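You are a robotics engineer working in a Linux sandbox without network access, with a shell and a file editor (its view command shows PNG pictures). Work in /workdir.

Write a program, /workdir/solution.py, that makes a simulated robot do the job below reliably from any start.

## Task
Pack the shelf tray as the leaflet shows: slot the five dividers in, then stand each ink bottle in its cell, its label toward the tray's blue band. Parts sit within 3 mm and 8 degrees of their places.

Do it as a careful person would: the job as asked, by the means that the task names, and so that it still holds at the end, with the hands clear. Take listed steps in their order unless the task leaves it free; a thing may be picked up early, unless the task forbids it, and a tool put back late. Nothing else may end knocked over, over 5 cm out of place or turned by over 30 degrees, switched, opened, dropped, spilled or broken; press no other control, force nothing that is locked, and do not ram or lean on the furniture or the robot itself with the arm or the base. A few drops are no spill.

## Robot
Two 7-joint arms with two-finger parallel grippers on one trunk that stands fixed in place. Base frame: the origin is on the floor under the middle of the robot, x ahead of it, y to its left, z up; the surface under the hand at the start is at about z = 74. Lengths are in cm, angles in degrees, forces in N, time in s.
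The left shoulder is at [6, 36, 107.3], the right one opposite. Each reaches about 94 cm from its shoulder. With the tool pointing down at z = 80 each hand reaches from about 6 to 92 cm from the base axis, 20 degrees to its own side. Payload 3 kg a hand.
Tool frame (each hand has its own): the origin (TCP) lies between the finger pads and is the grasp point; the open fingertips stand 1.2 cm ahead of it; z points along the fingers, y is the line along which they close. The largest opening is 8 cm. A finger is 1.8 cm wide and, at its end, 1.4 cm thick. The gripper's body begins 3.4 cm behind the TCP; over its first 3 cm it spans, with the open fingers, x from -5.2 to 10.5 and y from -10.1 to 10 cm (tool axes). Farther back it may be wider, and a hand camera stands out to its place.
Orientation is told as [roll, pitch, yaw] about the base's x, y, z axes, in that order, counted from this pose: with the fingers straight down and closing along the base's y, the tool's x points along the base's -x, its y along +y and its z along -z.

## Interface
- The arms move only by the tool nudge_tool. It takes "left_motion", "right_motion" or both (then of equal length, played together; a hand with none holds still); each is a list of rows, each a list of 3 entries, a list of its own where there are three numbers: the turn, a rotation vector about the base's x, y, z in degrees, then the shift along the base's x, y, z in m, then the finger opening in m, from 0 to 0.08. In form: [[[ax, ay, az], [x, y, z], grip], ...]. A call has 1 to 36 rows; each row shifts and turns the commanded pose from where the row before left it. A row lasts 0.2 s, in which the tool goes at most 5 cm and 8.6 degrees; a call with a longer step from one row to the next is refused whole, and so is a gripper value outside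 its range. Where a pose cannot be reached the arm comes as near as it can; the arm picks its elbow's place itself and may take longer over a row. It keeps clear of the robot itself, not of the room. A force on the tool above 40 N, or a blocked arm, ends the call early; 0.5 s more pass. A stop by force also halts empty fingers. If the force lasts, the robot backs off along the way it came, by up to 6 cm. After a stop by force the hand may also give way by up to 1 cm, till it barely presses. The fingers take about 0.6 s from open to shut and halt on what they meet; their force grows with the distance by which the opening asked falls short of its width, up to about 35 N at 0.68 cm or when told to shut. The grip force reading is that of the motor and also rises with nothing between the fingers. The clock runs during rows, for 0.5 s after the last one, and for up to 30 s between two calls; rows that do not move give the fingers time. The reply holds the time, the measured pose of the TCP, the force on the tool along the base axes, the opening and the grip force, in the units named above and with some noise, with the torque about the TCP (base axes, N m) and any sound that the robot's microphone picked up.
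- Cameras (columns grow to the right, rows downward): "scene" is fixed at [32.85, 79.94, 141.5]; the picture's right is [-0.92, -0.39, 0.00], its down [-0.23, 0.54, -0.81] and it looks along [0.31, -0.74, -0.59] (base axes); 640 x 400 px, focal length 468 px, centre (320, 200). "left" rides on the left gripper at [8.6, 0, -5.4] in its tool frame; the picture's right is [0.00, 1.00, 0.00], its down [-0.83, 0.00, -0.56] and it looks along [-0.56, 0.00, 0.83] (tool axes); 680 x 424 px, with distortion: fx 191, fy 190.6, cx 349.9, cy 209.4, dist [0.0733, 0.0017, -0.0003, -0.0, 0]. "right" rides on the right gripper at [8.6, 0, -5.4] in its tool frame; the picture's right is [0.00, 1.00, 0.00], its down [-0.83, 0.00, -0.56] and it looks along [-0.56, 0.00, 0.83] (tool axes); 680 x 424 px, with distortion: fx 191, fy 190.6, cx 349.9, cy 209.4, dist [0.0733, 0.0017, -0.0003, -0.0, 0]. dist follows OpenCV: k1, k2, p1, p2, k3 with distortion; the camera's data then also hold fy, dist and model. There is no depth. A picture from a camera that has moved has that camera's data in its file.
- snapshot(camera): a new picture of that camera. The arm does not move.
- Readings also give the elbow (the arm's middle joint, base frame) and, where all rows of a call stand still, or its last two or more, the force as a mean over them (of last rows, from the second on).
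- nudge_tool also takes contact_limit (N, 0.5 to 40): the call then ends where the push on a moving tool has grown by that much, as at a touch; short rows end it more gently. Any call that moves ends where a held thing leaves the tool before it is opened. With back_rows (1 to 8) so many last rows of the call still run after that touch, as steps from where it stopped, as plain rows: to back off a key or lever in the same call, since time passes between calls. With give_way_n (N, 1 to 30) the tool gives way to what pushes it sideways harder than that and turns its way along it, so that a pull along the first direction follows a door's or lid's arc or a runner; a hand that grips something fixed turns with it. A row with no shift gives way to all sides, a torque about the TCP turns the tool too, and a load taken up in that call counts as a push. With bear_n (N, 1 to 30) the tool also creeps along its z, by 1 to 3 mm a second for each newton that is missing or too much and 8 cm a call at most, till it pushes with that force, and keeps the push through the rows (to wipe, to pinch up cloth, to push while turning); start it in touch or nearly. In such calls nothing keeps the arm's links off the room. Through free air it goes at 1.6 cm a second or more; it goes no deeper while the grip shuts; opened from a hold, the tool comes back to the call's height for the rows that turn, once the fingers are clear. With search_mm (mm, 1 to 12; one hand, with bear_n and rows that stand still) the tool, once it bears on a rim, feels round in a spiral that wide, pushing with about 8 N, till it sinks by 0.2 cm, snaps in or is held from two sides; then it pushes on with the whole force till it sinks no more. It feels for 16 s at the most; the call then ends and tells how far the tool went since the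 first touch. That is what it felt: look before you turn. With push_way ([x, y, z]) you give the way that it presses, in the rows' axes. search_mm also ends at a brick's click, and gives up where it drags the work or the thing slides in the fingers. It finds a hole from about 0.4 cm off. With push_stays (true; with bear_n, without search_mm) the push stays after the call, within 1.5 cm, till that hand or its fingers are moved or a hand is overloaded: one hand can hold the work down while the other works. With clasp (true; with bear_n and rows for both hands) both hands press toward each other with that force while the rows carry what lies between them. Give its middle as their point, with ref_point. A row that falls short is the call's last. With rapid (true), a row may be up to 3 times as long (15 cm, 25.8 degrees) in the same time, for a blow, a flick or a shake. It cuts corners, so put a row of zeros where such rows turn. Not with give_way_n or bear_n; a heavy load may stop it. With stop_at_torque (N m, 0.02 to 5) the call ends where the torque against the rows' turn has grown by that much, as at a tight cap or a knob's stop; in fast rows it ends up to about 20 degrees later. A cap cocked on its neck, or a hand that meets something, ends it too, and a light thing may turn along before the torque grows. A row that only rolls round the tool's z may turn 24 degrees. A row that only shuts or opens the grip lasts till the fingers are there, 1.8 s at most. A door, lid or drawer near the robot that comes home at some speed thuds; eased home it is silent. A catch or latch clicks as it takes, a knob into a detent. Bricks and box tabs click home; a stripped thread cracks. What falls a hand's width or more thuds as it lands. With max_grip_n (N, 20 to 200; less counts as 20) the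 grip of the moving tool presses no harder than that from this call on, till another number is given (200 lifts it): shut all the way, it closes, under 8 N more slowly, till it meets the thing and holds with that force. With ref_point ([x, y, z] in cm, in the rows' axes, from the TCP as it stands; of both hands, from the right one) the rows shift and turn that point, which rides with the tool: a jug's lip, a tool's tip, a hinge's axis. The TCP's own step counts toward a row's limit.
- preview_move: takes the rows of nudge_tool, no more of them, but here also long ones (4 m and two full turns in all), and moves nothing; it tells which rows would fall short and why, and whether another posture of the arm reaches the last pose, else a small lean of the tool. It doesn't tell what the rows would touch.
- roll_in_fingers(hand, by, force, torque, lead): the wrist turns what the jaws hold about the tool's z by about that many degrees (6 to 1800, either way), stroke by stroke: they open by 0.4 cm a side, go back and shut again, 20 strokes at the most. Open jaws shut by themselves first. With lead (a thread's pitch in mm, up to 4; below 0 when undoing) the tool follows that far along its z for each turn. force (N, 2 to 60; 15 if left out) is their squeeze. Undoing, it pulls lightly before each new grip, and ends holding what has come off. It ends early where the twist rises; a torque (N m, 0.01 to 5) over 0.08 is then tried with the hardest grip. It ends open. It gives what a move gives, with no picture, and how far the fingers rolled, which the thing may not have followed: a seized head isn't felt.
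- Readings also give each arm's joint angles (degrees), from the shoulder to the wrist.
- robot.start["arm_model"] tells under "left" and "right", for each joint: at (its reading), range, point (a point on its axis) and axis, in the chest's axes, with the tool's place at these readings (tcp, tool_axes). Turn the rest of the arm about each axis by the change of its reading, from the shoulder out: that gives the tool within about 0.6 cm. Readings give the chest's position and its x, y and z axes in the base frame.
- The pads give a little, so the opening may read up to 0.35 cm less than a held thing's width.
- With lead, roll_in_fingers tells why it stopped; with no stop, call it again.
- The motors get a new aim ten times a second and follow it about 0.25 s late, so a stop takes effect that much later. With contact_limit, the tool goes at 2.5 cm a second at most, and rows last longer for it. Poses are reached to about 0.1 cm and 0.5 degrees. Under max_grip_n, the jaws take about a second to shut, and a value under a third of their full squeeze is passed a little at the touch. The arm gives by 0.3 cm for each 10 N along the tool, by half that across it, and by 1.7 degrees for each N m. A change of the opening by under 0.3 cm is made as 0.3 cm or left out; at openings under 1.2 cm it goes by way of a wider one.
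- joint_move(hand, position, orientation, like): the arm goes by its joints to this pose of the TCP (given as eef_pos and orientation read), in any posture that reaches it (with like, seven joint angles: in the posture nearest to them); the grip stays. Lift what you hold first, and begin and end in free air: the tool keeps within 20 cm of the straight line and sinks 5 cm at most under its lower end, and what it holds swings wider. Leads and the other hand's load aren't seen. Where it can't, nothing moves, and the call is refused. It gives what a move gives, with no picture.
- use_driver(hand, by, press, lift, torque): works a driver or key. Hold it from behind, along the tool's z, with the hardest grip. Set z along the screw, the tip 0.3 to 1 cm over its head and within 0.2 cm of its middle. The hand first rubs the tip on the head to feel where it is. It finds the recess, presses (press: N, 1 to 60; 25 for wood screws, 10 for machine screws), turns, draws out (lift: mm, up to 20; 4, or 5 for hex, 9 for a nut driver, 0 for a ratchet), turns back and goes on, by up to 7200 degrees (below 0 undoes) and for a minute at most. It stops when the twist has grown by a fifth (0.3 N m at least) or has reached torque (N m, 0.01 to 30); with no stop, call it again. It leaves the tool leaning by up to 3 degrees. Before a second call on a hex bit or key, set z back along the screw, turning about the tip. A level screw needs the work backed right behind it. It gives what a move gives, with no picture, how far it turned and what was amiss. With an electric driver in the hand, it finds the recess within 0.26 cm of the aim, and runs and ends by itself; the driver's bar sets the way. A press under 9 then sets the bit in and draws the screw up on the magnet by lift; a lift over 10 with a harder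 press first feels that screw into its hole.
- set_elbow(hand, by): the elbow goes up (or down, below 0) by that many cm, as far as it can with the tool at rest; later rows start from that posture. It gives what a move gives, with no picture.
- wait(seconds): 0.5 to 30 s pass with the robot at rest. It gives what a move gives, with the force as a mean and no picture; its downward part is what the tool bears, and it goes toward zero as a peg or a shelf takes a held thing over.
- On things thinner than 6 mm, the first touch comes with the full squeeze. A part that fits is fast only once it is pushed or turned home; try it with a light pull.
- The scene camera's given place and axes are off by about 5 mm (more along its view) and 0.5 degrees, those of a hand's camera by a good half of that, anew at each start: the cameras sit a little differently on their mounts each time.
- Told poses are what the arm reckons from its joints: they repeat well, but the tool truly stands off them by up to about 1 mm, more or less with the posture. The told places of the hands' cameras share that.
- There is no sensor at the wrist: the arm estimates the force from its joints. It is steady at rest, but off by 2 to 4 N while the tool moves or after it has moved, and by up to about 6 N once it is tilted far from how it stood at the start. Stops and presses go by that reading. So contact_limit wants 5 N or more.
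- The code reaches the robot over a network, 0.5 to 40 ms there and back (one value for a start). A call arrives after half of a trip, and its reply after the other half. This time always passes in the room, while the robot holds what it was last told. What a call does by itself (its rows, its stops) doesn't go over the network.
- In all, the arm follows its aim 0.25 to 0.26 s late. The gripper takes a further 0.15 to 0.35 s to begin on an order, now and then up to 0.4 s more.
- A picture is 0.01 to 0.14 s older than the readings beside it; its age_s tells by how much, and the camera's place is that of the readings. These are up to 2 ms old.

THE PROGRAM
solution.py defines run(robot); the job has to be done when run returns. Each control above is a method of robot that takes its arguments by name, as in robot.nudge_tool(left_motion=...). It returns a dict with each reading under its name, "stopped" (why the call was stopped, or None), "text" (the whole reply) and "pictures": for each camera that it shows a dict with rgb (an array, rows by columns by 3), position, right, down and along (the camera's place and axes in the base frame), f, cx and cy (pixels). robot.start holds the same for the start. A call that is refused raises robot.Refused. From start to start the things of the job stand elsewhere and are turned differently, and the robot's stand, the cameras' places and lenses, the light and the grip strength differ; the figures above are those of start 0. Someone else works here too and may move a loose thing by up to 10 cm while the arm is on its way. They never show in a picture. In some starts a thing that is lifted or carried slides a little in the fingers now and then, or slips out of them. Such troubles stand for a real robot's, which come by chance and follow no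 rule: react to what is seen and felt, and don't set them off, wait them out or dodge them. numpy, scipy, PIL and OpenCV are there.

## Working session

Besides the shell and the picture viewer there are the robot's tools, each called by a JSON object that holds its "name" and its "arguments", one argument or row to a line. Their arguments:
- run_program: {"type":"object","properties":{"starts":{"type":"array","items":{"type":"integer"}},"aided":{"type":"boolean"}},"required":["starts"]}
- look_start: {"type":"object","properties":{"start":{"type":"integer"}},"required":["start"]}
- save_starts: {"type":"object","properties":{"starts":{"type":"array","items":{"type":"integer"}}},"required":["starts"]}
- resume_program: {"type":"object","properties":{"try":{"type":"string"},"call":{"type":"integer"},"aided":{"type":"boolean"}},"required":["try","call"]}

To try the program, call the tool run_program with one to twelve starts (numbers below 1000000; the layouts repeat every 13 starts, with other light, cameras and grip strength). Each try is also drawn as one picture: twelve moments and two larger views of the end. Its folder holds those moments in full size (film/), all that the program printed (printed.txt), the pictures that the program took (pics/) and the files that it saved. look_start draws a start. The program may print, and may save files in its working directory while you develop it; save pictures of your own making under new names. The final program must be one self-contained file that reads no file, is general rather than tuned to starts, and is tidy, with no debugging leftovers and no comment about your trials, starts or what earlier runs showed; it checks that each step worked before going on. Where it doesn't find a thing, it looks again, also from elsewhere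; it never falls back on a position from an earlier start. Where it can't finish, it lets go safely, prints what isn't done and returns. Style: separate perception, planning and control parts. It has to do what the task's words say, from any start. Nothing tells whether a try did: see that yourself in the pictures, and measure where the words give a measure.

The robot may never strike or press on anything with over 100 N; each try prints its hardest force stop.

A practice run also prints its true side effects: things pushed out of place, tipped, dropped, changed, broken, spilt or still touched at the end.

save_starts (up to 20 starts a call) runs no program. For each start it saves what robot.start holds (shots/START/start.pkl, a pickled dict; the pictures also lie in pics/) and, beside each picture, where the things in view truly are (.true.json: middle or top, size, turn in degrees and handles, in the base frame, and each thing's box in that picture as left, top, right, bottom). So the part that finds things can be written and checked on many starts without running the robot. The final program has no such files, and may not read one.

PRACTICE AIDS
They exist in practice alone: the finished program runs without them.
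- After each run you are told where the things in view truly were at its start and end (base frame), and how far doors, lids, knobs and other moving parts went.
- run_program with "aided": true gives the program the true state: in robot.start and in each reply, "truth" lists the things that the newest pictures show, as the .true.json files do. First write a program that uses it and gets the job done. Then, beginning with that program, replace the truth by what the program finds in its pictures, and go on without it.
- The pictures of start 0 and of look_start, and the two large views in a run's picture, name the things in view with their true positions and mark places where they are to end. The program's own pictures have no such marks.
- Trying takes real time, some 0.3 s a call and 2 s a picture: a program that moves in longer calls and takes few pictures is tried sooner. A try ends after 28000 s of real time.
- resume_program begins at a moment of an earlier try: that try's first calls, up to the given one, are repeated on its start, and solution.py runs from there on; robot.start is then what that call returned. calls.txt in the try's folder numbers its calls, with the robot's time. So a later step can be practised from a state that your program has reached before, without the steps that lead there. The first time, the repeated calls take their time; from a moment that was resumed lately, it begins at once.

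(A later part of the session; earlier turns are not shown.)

```bash
cd /workdir && cat src/4_zstray.py
```

```text
# ======================================================================================
# Perception: a part that has fallen, in whatever pose
# ======================================================================================

def depth_map(view, blocks):
    """For each pixel, how far away the nearest block or the table is."""
    height, width = view.rgb.shape[:2]
    pixels = grid(np.arange(0.5, height, 2), np.arange(0.5, width, 2))[:, ::-1]
    rays = view.rays(pixels)
    depth = (view.eye[2] - TABLE_Z) / np.maximum(-rays[:, 2], 0.05)
    for block in blocks:
        corners = view.project(apply(block.pose, grid(*[(-half, 0, half) for half in block.half])))
        near = ((pixels > corners.min(0) - 6) & (pixels < corners.max(0) + 6)).all(1)
        share = block.entry(view.eye, view.eye + depth[near, None] * rays[near])
        depth[near] *= np.clip(share, 0.01, 1)
    return cv2.resize(depth.reshape(height // 2, -1).astype(np.float32), (width, height), interpolation=cv2.INTER_NEAREST)


def widened(mask, size):
    return cv2.dilate(mask.astype(np.float32), np.ones((size, size)))


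def bottle_maps(view, colour, taken):
    """From -1 to 1, how well each pixel fits a bottle's glass, its glass or label, and its cap."""
    coloured = likeness(view.rgb, colour)
    dark = ramp(view.rgb.max(-1), 0.6, 0.4) * ramp(np.ptp(view.rgb, axis=-1), 0.16, 0.1) * (1 - coloured)
    pale = ramp(view.rgb.min(-1), 0.3, 0.5) * ramp(hue_of(view.rgb)[1], 0.3, 0.2)
    body = 2 * coloured * (1 - 0.5 * taken) - 1
    return [body, body + pale, 2 * dark - 1]


def divider_maps(view, taken, fluted, creases):
    """How well each pixel fits a divider's face and its fluted edge, and the doubled direction of its outline."""
    brown = brownness(view.rgb)
    light = cv2.GaussianBlur(np.log(view.rgb + 0.08), (0, 0), 0.7)
    dx, dy = (cv2.Sobel(light, cv2.CV_32F, *order) / 8 for order in ((1, 0), (0, 1)))
    cos, sin = (dx * dx - dy * dy).mean(-1), (2 * dx * dy).mean(-1)
    strength = np.sqrt(np.hypot(cos, sin))
    sharp = cv2.morphologyEx(strength, cv2.MORPH_TOPHAT, np.ones((7, 7)))
    outline = ramp(sharp, 0.008, 0.04) * (1 - 0.8 * creases) * widened(brown, 3) / (strength ** 2 + 1e-9)
    face = brown * (1 - taken * (1 - 0.5 * creases)) - (1 - brown) - brown * ramp(sharp, 0.02, 0.06)
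    xx, xy, yy = (cv2.Sobel(light.mean(-1), cv2.CV_32F, *order) / 4 for order in ((2, 0), (1, 1), (0, 2)))
    chequer = cv2.GaussianBlur(np.abs(np.abs(xx + yy) - np.hypot(xx - yy, 2 * xy)), (0, 0), 0.8)
    flutes = 1.5 * ramp(chequer, 0.02, 0.07) * widened(brown, 3) * (1 - fluted) - 0.5
    return [face, flutes, cos * outline, sin * outline]


class Clues:
    """What one picture tells of a stray part, once the known things in it are accounted for."""

    def __init__(self, view, kind, screens, lookalikes, cut_edges=()):
        self.view = view
        self.depth = depth_map(view, [*view.fingers, *screens])

        def shown(blocks):
            depth = depth_map(view, blocks)
            return widened((depth < depth_map(view, []) - 0.01) & (depth < self.depth + 0.1), 5)

        if kind in COLOURS:
            maps = bottle_maps(view, kind, shown(lookalikes))
        else:
            bends = np.abs(cv2.Laplacian(1 / self.depth[::2, ::2], cv2.CV_32F)) * self.depth[::2, ::2]
            creases = cv2.resize(np.float32(bends > 0.004), self.depth.shape[::-1])
            maps = divider_maps(view, shown(lookalikes), shown(cut_edges), creases)
        maps = np.dstack(maps).astype(np.float32)
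        self.maps = {blur: cv2.GaussianBlur(maps, (0, 0), blur) for blur in (0.7, 1.5, 3.0)}

    def read(self, points, blur=1.5):
        """The maps' values at points, 0 where these are hidden; and their pixels."""
        pixels = self.view.project(points)
        in_front = np.linalg.norm(points - self.view.eye, axis=-1) < self.view.sample(pixels, self.depth) + 0.5
        return self.view.sample(pixels, self.maps[blur]) * (self.view.inside(pixels) & in_front)[..., None], pixels


def stray_places(clues, heights, count):
    """Points over the table at which the pictures agree on a small patch of colour that nothing known explains."""
    axes = MAP_X[::4], MAP_Y[::4], TABLE_Z + np.arange(0.3, 11)
    points = grid(*axes)
    votes = np.array([clue.read(points)[0][:, 0] for clue in clues])
    score = np.maximum(votes, 0).sum(0) + 0.6 * np.minimum(votes, 0).sum(0)
    score = ndimage.uniform_filter(np.maximum(score, -0.3).reshape([len(axis) for axis in axes]), 3)
    score -= 1.5 * np.maximum(ndimage.maximum_filter(ndimage.grey_opening(score, (7, 7, 1)), 7), 0)
    score *= (in_work_area(points) & (points[:, 2] < heights(*points[:, :2].T) + 3.5)).reshape(score.shape)
    peaks = np.flatnonzero((score == ndimage.maximum_filter(score, 7)) & (score > 0.2))
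    return points[peaks[np.argsort(-score.ravel()[peaks])[:count]]]


def climb(merit, places, rotations, sizes):
    """A random search from many poses for the few with the most merit; sizes scales its steps along and about their axes."""
    rng = np.random.default_rng(0)

    def scores(blur):
        return np.concatenate([merit(places[k:k + 2000], rotations[k:k + 2000], blur) for k in range(0, len(places), 2000)])

    score = scores(3.0)
    for keep, scale, blur in ((150, 1.2, 3.0), (110, 1.0, 3.0), (80, 0.7, 3.0), (60, 0.5, 3.0), (50, 0.4, 1.5), (40, 0.3, 1.5),
                              (24, 0.2, 1.5), (12, 0.2, 1.5), (12, 0.12, 0.7), (8, 0.1, 0.7), (8, 0.06, 0.7)):
        best = np.argsort(-score)[:keep]
        steps = rng.normal(size=(keep, 40, 6)) * scale * sizes * (rng.random((keep, 40, 6)) < 0.5) * (np.arange(40) > 0)[:, None]
        places = (places[best, None] + steps[..., :3] @ rotations[best].transpose(0, 2, 1)).reshape(-1, 3)
        rotations = np.repeat(rotations[best], 40, 0) @ turn(steps[..., 3:].reshape(-1, 3))
        score = scores(blur)
        best = score.reshape(keep, 40).argmax(1) + 40 * np.arange(keep)
        places, rotations, score = places[best], rotations[best], score[best]
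    return [(rigid(places[k], rotations[k]), score[k]) for k in np.argsort(-score)]


def bottle_skin():
    """Patches of a bottle's surface: middles, outward vectors as long as their areas, and which map they show in."""
    rows = []
    for yaw in range(0, 360, 90):
        face = frame(yaw=yaw)
        for x, z in grid((-1.65, -0.55, 0.55, 1.65), (0.6, 1.6, 2.7, 3.9, 5.1)):
            rows.append((*apply(face, (x, -BOTTLE_HALF + 0.1, z)), *-1.25 * face[:3, 1], LABEL_LOW < z < LABEL_HIGH))
        rows += [(*apply(face, (x, 1.7, SHOULDER_HEIGHT)), 0, 0, 1.5, 0) for x in (0, 1.6)]
        rows += [(*apply(face, (0.4, 0.4, BOTTLE_HEIGHT)), 0, 0, 1.5, 0)]
        rows += [(*apply(face, (x, y, 0)), 0, 0, -2.2, 0) for x, y in ((0, 1.5), (1.5, 1.5))]
    for yaw, z in grid(range(0, 360, 30), (6.3, 7.3)):
        out = frame(yaw=yaw)[:3, 0]
        rows.append((*CAP_RADIUS * 0.95 * out[:2], z, *1.2 * out, 2))
    rows = np.array(rows, float)
    return rows[:, :3], rows[:, 3:6], rows[:, 6].astype(int)


def stray_bottles(clues, middle, blocks, count=4000):
    """Rough poses of a bottle whose body lies near a point, with their merits; the likeliest first."""
    points, outs, maps = bottle_skin()
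    body = bottle_blocks(frame(z=0.15))[0]
    body.half = tuple(np.array(body.half) - 0.3)
    centre = np.array([0, 0, SHOULDER_HEIGHT / 2])
    space = middle + grid(*[np.arange(-20, 21) * 0.45] * 3)
    room = np.min([space[:, 2] - TABLE_Z] + [block.distance(space) for block in blocks if block.distance(middle) < 9], 0)

    def merit(places, rotations, blur):
        placed = places[:, None] + (points - centre) @ rotations.transpose(0, 2, 1)
        solid = np.concatenate([placed, (placed[:, ::3] + places[:, None]) / 2], 1)
        free = ndimage.map_coordinates(room.reshape(41, 41, 41), np.moveaxis(solid - middle, -1, 0) / 0.45 + 20,
                                       order=1, mode="nearest")
        total = -3 * np.maximum(0.1 - free, 0).sum(1) - 5 * np.maximum(free.min(1) - 0.4, 0)
        for clue in clues:
            eye = ((clue.view.eye - places)[:, None] @ rotations) + centre
            rays = eye - points
            area = np.maximum((rays * outs).sum(-1) / np.linalg.norm(rays, axis=-1), 0) * (body.entry(eye, points) >= 1)
            total += (area * clue.read(placed, blur)[0][:, np.arange(len(points)), maps]).sum(1)
        return total

    rng = np.random.default_rng(0)
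    places, rotations = middle + rng.normal(size=(count, 3)) * 1.2, Rotation.random(count, rng).as_matrix()
    found = climb(merit, places, rotations, np.array([0.8, 0.8, 0.8, 22, 22, 22]))
    return [(pose @ frame(*-centre), score) for pose, score in found]


def settled(pose):
    """A bottle's pose, made quite upright if it nearly is, and then put on the level that it is nearest to."""
    if pose[2, 2] < 0.995:
        return pose
    levels = TABLE_Z + np.array([0, TRAY_FLOOR, RACK_THICKNESS, TRAY_HEIGHT])
    level = levels[np.abs(levels - pose[2, 3]).argmin()]
    return frame(*apply(pose, [0, 0, 4])[:2], level if abs(level - pose[2, 3]) < 0.3 else pose[2, 3], yaw_of(pose))


def divider_edges(kind, step):
    """Pieces of a divider's outline: middles, vectors along them, and outward ways."""
    ear, body, middle = divider_half(kind), divider_half(kind) - EAR_LENGTH, DIVIDER_HEIGHT - EAR_HEIGHT
    side = np.array([(body, 0), (body, middle), (ear, middle), (ear, DIVIDER_HEIGHT)])
    corners = np.vstack([side, side[::-1] * [-1, 1], side[:1]])
    lines = list(zip(corners, corners[1:]))
    slots, low, high = (SLOTS_X, middle, DIVIDER_HEIGHT - 0.4) if kind == "long" else ((0,), 0.4, middle)
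    for x in slots:
        lines += [((x - 0.18, low), (x - 0.18, high)), ((x + 0.18, high), (x + 0.18, low))]
    rows = []
    for a, b in np.insert(lines, 1, 0, axis=2):
        count = int(np.ceil(np.linalg.norm(b - a) / step))
        out = np.cross([0, 1, 0], b - a) / np.linalg.norm(b - a)
        rows += [(a + (b - a) * (k + 0.5) / count, (b - a) / count, out) for k in range(count)]
    return np.array(rows).transpose(1, 0, 2)


class DividerSearch:
    """Looks for the pose in which a divider's face, outline and flutes fit some pictures best."""
    CENTRE = np.array([0, 0, DIVIDER_HEIGHT / 2])

    def __init__(self, clues, kind):
        self.clues, self.half = clues, divider_half(kind)
        edges, self.alongs, self.outs = divider_edges(kind, self.half / 5.5)
        face = np.vstack([grid(np.linspace(1.6 - self.half, self.half - 1.6, 8), (0,), (0.45, 1.35)),
                          grid(np.linspace(0.6 - self.half, self.half - 0.6, 8), (0,), (2.25, 3.15))])
        self.edges, self.face = edges - self.CENTRE, face - self.CENTRE

    def merit(self, places, rotations, blur):
        to_base, across = rotations.transpose(0, 2, 1), rotations[:, None, :, 1]
        rim, inner = places[:, None] + self.edges @ to_base, places[:, None] + self.face @ to_base
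        fluted, lengths = np.abs(self.outs[:, 2]) > 0.9, np.linalg.norm(self.alongs, axis=1)
        total = -30 * np.maximum(TABLE_Z - rim[..., 2].min(1), 0)
        for clue in self.clues:
            rays = (clue.view.eye - places)[:, None] @ rotations - self.edges
            rays /= np.linalg.norm(rays, axis=-1, keepdims=True)
            side, cut = np.sign(rays[..., 1:2]) * CARD / 2, (rays * self.outs).sum(-1)
            values = clue.read(inner + side[:, :1] * across, blur)[0]
            total += values[..., 0].mean(1) * np.abs(rays[..., 1]).mean(1) * self.half * DIVIDER_HEIGHT
            outline = rim + side * np.where(cut > 0, -1, 1)[..., None] * across
            values, pixels = clue.read(outline, blur)
            u, v = np.moveaxis(clue.view.project(outline + 0.1 * self.alongs @ to_base) - pixels, -1, 0)
            fit = -(values[..., 2] * (u * u - v * v) + values[..., 3] * 2 * u * v) / (u * u + v * v + 1e-9)
            total += (fit * np.sqrt(lengths ** 2 - (rays * self.alongs).sum(-1) ** 2)).sum(1) * (1 + 0.4 * blur)
            flutes = clue.read(rim[:, fluted], blur)[0][..., 1]
            total += 2 * (flutes * (np.maximum(cut, 0) * lengths)[:, fluted]).sum(1)
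        return total

    def _best(self, places, rotations, sizes):
        """The best pose, and its merit for each picture and each cm of half the divider's length."""
        pose, merit = climb(self.merit, places, rotations, np.array(sizes))[0]
        return pose @ frame(*-self.CENTRE), merit / len(self.clues) / self.half

    def anywhere(self, middle, hints, heights, count=30000):
        """Tries poses that rest on heights(x, y) round a point, and some hinted ones slid along themselves."""
        rng = np.random.default_rng(0)

        def scatter(*sizes):
            return rng.normal(size=count) * rng.choice(sizes, count)

        angles = [rng.choice([-90, 0, 90], count) + scatter(2, 25), scatter(1, 90 / self.half),
                  rng.choice([yaw_of(hint) for hint in hints], count) + scatter(1, 10, 180)]
        rotations = Rotation.from_euler("xyz", np.column_stack(angles), degrees=True).as_matrix()
        places = middle + rng.normal(size=(count, 3)) * rng.choice([1.5, 4], count)[:, None]
        places += rotations[..., 0] * scatter(self.half / 3)[:, None]
        rim = places[:, None] + self.edges @ rotations.transpose(0, 2, 1)
        places[:, 2] += (heights(rim[..., 0], rim[..., 1]) - rim[..., 2]).max(1) + CARD / 2
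        places[:, 2] -= EAR_HEIGHT * (rng.random(count) < 0.3)
        hinted = np.array([hint @ frame(x, 0, self.CENTRE[2]) for hint in hints
                           for x in np.arange(-self.half, self.half, 0.15)])
        return self._best(np.vstack([places, hinted[:, :3, 3]]), np.vstack([rotations, hinted[:, :3, :3]]),
                          (self.half / 4, 0.6, 0.6, 16, 50 / self.half, 50 / self.half))

    def seated(self, pose, seat):
        """The pose in a seat, slid along and either way round, that is all but the same as a pose; else None."""
        offset = inverse(seat) @ pose
        seated = seat @ frame(apply(offset, self.CENTRE)[0], yaw=180 * (offset[0, 0] < 0))
        outline = self.edges + self.CENTRE
        return seated if np.linalg.norm(apply(pose, outline) - apply(seated, outline), axis=1).max() < 0.45 else None

    def upright(self, pose, freedom):
        """Slides an upright divider along itself; as far as freedom, from 0 to 1, allows, also sideways."""
        tries = np.array([pose @ frame(x, 0, self.CENTRE[2]) for x in np.linspace(-0.8, 0.8, 150)])
        return self._best(tries[:, :3, 3], tries[:, :3, :3], (0.4, 0.2 * freedom, 0, 0, 0, 15 / self.half * freedom))[0]
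```

```bash
cd /workdir && cat src/5_world.py
```

```text
# ======================================================================================
# Perception: what the pictures add up to
# ======================================================================================

@dataclass(eq=False)
class Part:
    """A divider (of kind "long" or "short") or a bottle (its kind is its colour)."""
    kind: str
    pose: np.ndarray
    place: np.ndarray = None        # its pose in the tray's frame, once it is packed
    held: bool = False
    missing: bool = False           # it is not where it was last seen
    seen_from: float = 99.0         # how near the camera was that gave its pose
    faces: np.ndarray = field(default_factory=lambda: np.zeros(4))      # evidence of a bottle's label
    eyes: list = field(default_factory=list)        # from where its label has been looked for
    tried: list = field(default_factory=list)       # the tool poses in which a hand has gone for it
    failures: int = 0               # how often picking it up or finding it has failed

    @property
    def name(self):
        return f"{self.kind} {'bottle' if self.is_bottle else 'divider'}"

    @property
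    def is_bottle(self):
        return self.kind in COLOURS

    @property
    def middle(self):
        return apply(self.pose, [0, 0, (BOTTLE_HEIGHT if self.is_bottle else DIVIDER_HEIGHT) / 2])

    @property
    def is_loose(self):
        return self.place is None and not self.held

    @property
    def is_upright(self):
        return self.pose[2, 2] > 0.995

    @property
    def is_labelled(self):
        """Whether it is known which face of a bottle bears the label."""
        return self.faces[0] - self.faces[1:].max() > LABEL_SURE

    def blocks(self, pose=None):
        pose = self.pose if pose is None else pose
        return bottle_blocks(pose) if self.is_bottle else divider_blocks(pose, self.kind)

    def surface(self, pose):
        return np.vstack([block.surface(1.0) for block in self.blocks(pose)])

    def put(self, pose):
        """Notes that it is somewhere new, turned in some unknown way."""
        self.pose, self.place, self.missing, self.seen_from = pose, None, False, 99.0
        self.faces, self.eyes = np.zeros(4), []


def tray_blocks(pose, solid=False):
    (x, y), z = TRAY_HALF, TRAY_HEIGHT / 2
    if solid:
        return [Block(pose @ frame(z=z), (x, y, z))]
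    return [Block(pose @ frame(z=TRAY_FLOOR / 2), (x, y, TRAY_FLOOR / 2))] + [
        block for side in (-1, 1) for block in (Block(pose @ frame(0, side * (y - CARD / 2), z), (x, CARD / 2, z)),
                                                Block(pose @ frame(side * (x - CARD / 2), 0, z), (CARD / 2, y, z)))]


def rack_blocks(pose):
    board = Block(pose @ frame(*RACK_MIDDLE, RACK_THICKNESS / 2), (*RACK_HALF, RACK_THICKNESS / 2))
    rail = (RAIL_HEIGHT - RACK_THICKNESS) / 2
    return [board] + [Block(pose @ slot @ frame(0, side * 0.7, rail), (4.1 if k else 9.6, 0.5, rail))
                      for k, slot in enumerate(RACK_SLOTS) for side in (-1, 1)]


class Relief:
    """For each spot of the table, how high a point has to be to pass over everything with a margin."""
    STEP = 0.5
    X, Y = np.arange(10, 120, STEP), np.arange(-85, 85, STEP)

    def __init__(self, blocks, floor, aside, above):
        top = np.full((len(self.X), len(self.Y)), TABLE_Z + floor - above, np.float32)
        for block in blocks:
            thick = Block(block.pose, np.maximum(block.half, self.STEP / 2))
            extent = np.abs(block.pose[:2, :3]) @ thick.half
            rows, columns = (np.abs(axis - middle) <= half for axis, middle, half in zip((self.X, self.Y), block.pose[:2, 3], extent))
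            spots = grid(self.X[rows], self.Y[columns], [TABLE_Z])
            height = TABLE_Z + 100 * (1 - thick.entry(spots + [0, 0, 100], spots))
            top[np.ix_(rows, columns)] = np.maximum(top[np.ix_(rows, columns)], height.reshape(rows.sum(), columns.sum()))
        size = 2 * round(aside / self.STEP) + 1
        self.top = cv2.dilate(top, cv2.getStructuringElement(cv2.MORPH_ELLIPSE, (size, size))) + above

    def at(self, x, y):
        return self.top[tuple(np.clip(np.rint((value - axis[0]) / self.STEP).astype(int), 0, len(axis) - 1)
                              for value, axis in ((x, self.X), (y, self.Y)))]


class World:
    """The things on the table, kept up to date from every picture."""

    def __init__(self):
        self.tray = None
        self.tray_missing = False
        self.rack = None
        self.fixed = []
        self.parts = []

    def of_kind(self, kind):
        return [part for part in self.parts if part.kind == kind]

    def at_hand(self, kind):
        """The parts of a kind that wait to be packed, each in a known place and upright."""
        return [part for part in self.of_kind(kind) if part.is_loose and not part.missing and part.is_upright]

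    def packed_at(self, place):
        return next((part for part in self.parts if part.place is not None
                     and np.linalg.norm(part.place[:2, 3] - place[:2, 3]) < 0.5), None)

    def blocks(self, *but, solid_tray=False):
        blocks = list(self.fixed)
        if self.tray is not None:
            blocks += tray_blocks(self.tray, solid_tray)
        if self.rack is not None:
            blocks += rack_blocks(self.rack)
        return blocks + [block for part in self.parts if part not in but for block in part.blocks()]

    def screens(self, *but):
        """What may hide things from a camera."""
        blocks = [] if self.tray is None else tray_blocks(self.tray)
        return blocks + [block for part in self.parts if part not in but and not part.missing for block in part.blocks()]

    def on_open_table(self, pose):
        """Whether a bottle in this pose stands on the table, beside the tray and the rack."""
        bases = tray_blocks(self.tray, True) + ([] if self.rack is None else rack_blocks(self.rack)[:1])
        return pose[2, 2] > 0.995 and pose[2, 3] < TABLE_Z + 0.3 and all(base.distance(pose[:3, 3]) > 1.5 for base in bases)

    def is_ready(self, part):
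        """Whether a loose part stands on the open table or in the rack, and so is known well enough to be packed."""
        if part.is_bottle:
            return self.on_open_table(part.pose)
        return part.is_upright and np.isclose(part.pose[2, 3] - TABLE_Z, (0, RACK_THICKNESS), atol=0.01).any()

    def racked(self):
        """The dividers that were last seen in the rack, by the numbers of their slots."""
        return {k: part for k, slot in enumerate(RACK_SLOTS) for part in self.of_kind("short" if k else "long")
                if part.is_loose and part.is_upright
                and (np.abs(apply(inverse(self.rack @ slot), part.pose[:3, 3])) < (0.8 if k else 9.6, 0.8, 0.3)).all()}

    def move_tray(self, pose):
        self.tray, self.tray_missing = pose, False
        for part in self.parts:
            if part.place is not None:
                part.pose = pose @ part.place

    def move_rack(self, pose):
        for part in self.racked().values():
            part.pose = pose @ inverse(self.rack) @ part.pose
        self.rack = pose

    def tray_strips(self):
        return np.vstack([rim_strips()] + [moved_strips(part.place, top_strips(part.kind == "long"))
                                           for part in self.parts if part.place is not None and not part.is_bottle])

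    def track_tray(self, view):
        """Refits the tray; tells whether the picture shows it well."""
        strips, screens = self.tray_strips(), self.screens()
        fit = fit_strips([view], self.tray, strips, screens, (0.7, 0.3), (0.3, 0.3, 1.0))
        if fit.share < 0.7 and fit.count >= 6:
            wider = fit_strips([view], self.tray, strips, screens, (1.5, 0.7, 0.3), (1.0, 1.0, 2.0))
            if wider.share > fit.share + 0.25 and wider.count >= 8:
                fit = wider
        shown = fit.count >= 4 and fit.share >= 0.5
        near = tray_blocks(self.tray, True)[0].distance(view.eye) < 22
        if shown and (near or gap(fit.pose, self.tray)[0] > 0.5):
            self.move_tray(fit.pose)
        elif near and fit.count >= 6 and fit.share < 0.3:
            self.tray_missing = True
        return shown

    def track_rack(self, views):
        """Follows the rack, with the dividers in it, if some pictures show it."""
        middle = rack_guesses(table_map(views, RACK_THICKNESS, brownness))[0]
        guesses = [self.rack, turned_like(middle, self.rack) @ inverse(frame(*RACK_MIDDLE))]
        fit = max((fit_board(views, guess, self.screens()) for guess in guesses), key=lambda fit: fit.share * fit.count)
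        if fit.share > 0.55 and fit.count >= 50:
            self.move_rack(fit.pose)

    def track_bottles(self, view):
        """Refits the standing bottles that the picture shows, and notes those that have gone or come."""
        shown, strangers = [], []
        for colour, x, y in cap_tops(view):
            guess = frame(x, y, TABLE_Z)
            near = [part for part in self.of_kind(colour) if np.linalg.norm(part.pose[:2, 3] - (x, y)) < 3.2]
            screens = self.screens(*near)
            if any(not part.is_loose for part in near) or bottle_filling(view, colour, guess, screens)[1] < 0.5:
                continue
            fit = fit_standing([view], colour, guess, screens)
            if fit.share < 0.5 or bottle_filling(view, colour, fit.pose, screens)[1] < 0.7 or not self.on_open_table(fit.pose):
                continue
            if near:
                self._refit(near[0], fit.pose, view)
                shown.append(near[0])
            else:
                strangers.append((colour, fit.pose))
        for part in self.parts:
            if part.is_bottle and part.is_loose and part not in shown:
                sight, filling = bottle_filling(view, part.kind, part.pose, self.screens(part))
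                part.missing |= sight > 0.5 and filling < 0.35 and np.linalg.norm(part.pose[:3, 3] - view.eye) < 50
        for colour, pose in strangers:
            part = self._claim(colour, pose, shown)
            if part:
                self._refit(part, pose, view)
                shown.append(part)
        for part in shown:
            self.weigh_label(part, view)
        return shown

    def _claim(self, colour, pose, shown):
        """The bottle that has turned up at a new place."""
        if len(self.of_kind(colour)) < len(ROWS_Y):
            self.parts.append(Part(colour, pose))
            return self.parts[-1]
        free = [part for part in self.of_kind(colour) if part.is_loose and part not in shown]
        part = min(free, key=lambda part: gap(part.pose, pose)[0] - 30 * part.missing, default=None)
        if part:
            part.put(pose)
        return part

    @staticmethod
    def _refit(part, pose, view):
        pose = turned_like(pose, part.pose, 90)
        shift, angle = gap(part.pose, pose)
        distance = np.linalg.norm(pose[:3, 3] - view.eye)
        if shift > 1.0 or angle > 20 or part.missing:
            part.put(pose)
        if distance < 1.2 * part.seen_from or distance < 25:
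            part.pose, part.seen_from = pose, distance
        part.missing = False

    def clues(self, part, views):
        """What pictures tell of a missing part."""
        family = [other for other in self.parts if not other.missing
                  and (other.kind == part.kind if part.is_bottle else not other.is_bottle)]
        alike = [block for other in family for block in other.blocks()]
        rims = [Block(wall.pose @ frame(z=TRAY_HEIGHT / 2 - 0.1), (*wall.half[:2], 0.1)) for wall in tray_blocks(self.tray)[1:]]
        rack, band = rack_blocks(self.rack), Block(self.tray @ frame(0, -TRAY_HALF[1], 1.15), (TRAY_HALF[0], 0.05, 0.7))
        lookalikes = self.fixed + alike + rack + [band] * (part.kind == "blue")
        return [Clues(view, part.kind, self.screens(part) + rack, lookalikes, alike + rims) for view in views]

    def heights(self, part, aside=0):
        """A function of x and y: how high the things reach on which a missing part may lie."""
        return Relief(self.screens(part) + rack_blocks(self.rack), 0, aside, 0).at

    def leads(self, part, clues, count):
        """The likeliest places of a missing part."""
        return list(stray_places(clues, self.heights(part, aside=2), count))

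    def find_bottle(self, part, clues):
        """Fits a missing bottle in any pose to pictures from several sides; tells whether it was found."""
        views, screens = [clue.view for clue in clues], self.screens(part)
        for middle in self.leads(part, clues, 2):
            fits = [fit_bottle(views, part.kind, pose, (0.4, 0.4, 0.4, 8, 8, 8), screens, False, (0.6, 0.4, 0.2))
                    for pose, _ in stray_bottles(clues, middle, screens + rack_blocks(self.rack))[:4]]
            fit = max(fits, key=lambda fit: fit.share)
            if fit.share > 0.45 and fit.count >= 25:
                part.put(settled(fit.pose))
                return True
        return False

    def fit_divider(self, part, pose, views):
        """Slides an upright divider sideways, from a pose, until its flutes fit some pictures."""
        strips = top_strips(part.kind == "long")
        if pose[2, 3] > TABLE_Z + RACK_THICKNESS / 2:
            strips = moved_strips(inverse(pose) @ self.rack @ frame(*FLUTES_ASIDE) @ inverse(self.rack) @ pose, strips)
        return fit_strips(views, pose, strips, self.screens(part), (0.6, 0.25), (0.01, 0.3, 1.0))

    def find_divider(self, part, clues, spot):
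        """Fits a missing divider in any pose to pictures from several sides of a spot; tells whether it was found.

        After failures a poorer fit will do, as a card that lies on the rack hardly stands out from it."""
        taken = [k for k, other in self.racked().items() if not other.missing]
        slots = [self.rack @ slot for k, slot in enumerate(RACK_SLOTS) if k not in taken and (k == 0) == (part.kind == "long")]
        for slot in [part.pose] * (part in self.racked().values()) + slots:
            fit = self.fit_divider(part, slot, [clue.view for clue in clues])
            if fit.share > 0.7 and fit.count >= 4:
                part.put(fit.pose)
                return True
        places = [place for kind, place in DIVIDER_PLACES if kind == part.kind and not self.packed_at(place)]
        hints = [part.pose, *slots, *(self.tray @ place for place in places)]
        search, heights = DividerSearch(clues, part.kind), self.heights(part)
        pose, merit = max((search.anywhere(middle, hints, heights) for middle in [*self.leads(part, clues, 2), spot]),
                          key=lambda found: found[1])
        if merit < 2.05 - 0.3 * min(part.failures, 2) or not in_work_area(apply(pose, search.CENTRE)):
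            return False
        part.put(pose)
        on_table = frame(*apply(pose, search.CENTRE)[:2], TABLE_Z, yaw_of(pose))
        for seat in [*slots, on_table]:
            seated = search.seated(pose, seat)
            if seated is not None:
                part.pose = search.upright(seated, freedom=float(seat is on_table))
        for place in places:
            seated = search.seated(pose, self.tray @ place)
            if seated is not None and gap(seated, self.tray @ place)[0] < 0.5:
                part.place, part.pose = place, self.tray @ place
        return True

    def refit(self, part, view):
        """Fits a part that should be near its known pose to a close picture; tells whether it is there."""
        screens, pose = self.screens(part), part.pose
        if part.is_bottle:
            spread = (0.5, 0.5, 10) if part.is_upright else (0.3, 0.3, 0.3, 3, 3, 3)
            fit = fit_bottle([view], part.kind, pose, spread, screens, part.is_labelled, (0.6, 0.3, 0.2))
            pose, there = fit.pose, fit.share > 0.4 and bottle_filling(view, part.kind, fit.pose, screens)[1] > 0.55
        elif self.is_ready(part):
            fit = self.fit_divider(part, pose, [view])
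            pose, there = fit.pose, fit.share >= 0.5
            if there and part in self.racked().values():
                self.move_rack(frame(*(pose - part.pose)[:2, 3]) @ self.rack)
        else:
            face = apply(pose, grid(np.linspace(-0.7, 0.7, 12) * divider_half(part.kind), (0,), (0.9, 1.8, 2.7)))
            there = (brownness(view.colours(face)) < 0.3)[view.sees(face, screens)].sum() < len(face) / 2
        if there:
            part.pose, part.missing = pose, False
        return there

    def sits(self, part, view):
        """A picture's vote on whether a packed part is in its place: 2 for, -1 against, 0 if it doesn't tell."""
        screens = self.screens(part)
        if part.is_bottle:
            if view.eye[2] - part.pose[2, 3] - BOTTLE_HEIGHT < 0.4 * np.linalg.norm(view.eye - part.pose[:3, 3]):
                return 0
            fit = fit_outline([view], part.kind, lambda *_: disc_outline(), lambda x: part.pose @ frame(*x), (0.3, 0.3),
                              screens, (0.4, 0.2))
            return 0 if fit.count < 9 else 2 if fit.share > 0.45 and gap(fit.pose, part.pose)[0] < 0.4 else -1
        strips = top_strips(part.kind == "long")
        fit = fit_strips([view], part.pose, strips, screens, (0.4,), (0.01, 0.3, 2.0))
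        stray = np.linalg.norm(apply(fit.pose, strips[:, 0]) - apply(part.pose, strips[:, 0]), axis=1).max()
        return 0 if fit.count < 2 else 2 if fit.share > 0.5 and stray < 0.25 else -1

    def weigh_label(self, part, view):
        """Adds what a picture tells of a bottle's label, and turns the bottle's frame to the likeliest face."""
        part.faces = np.clip(part.faces + label_evidence(view, part.kind, part.pose, self.screens(part)), -1, 1)
        if not part.held:
            face = part.faces.argmax()
            part.pose, part.faces = part.pose @ frame(yaw=90 * face), np.roll(part.faces, -face)
```

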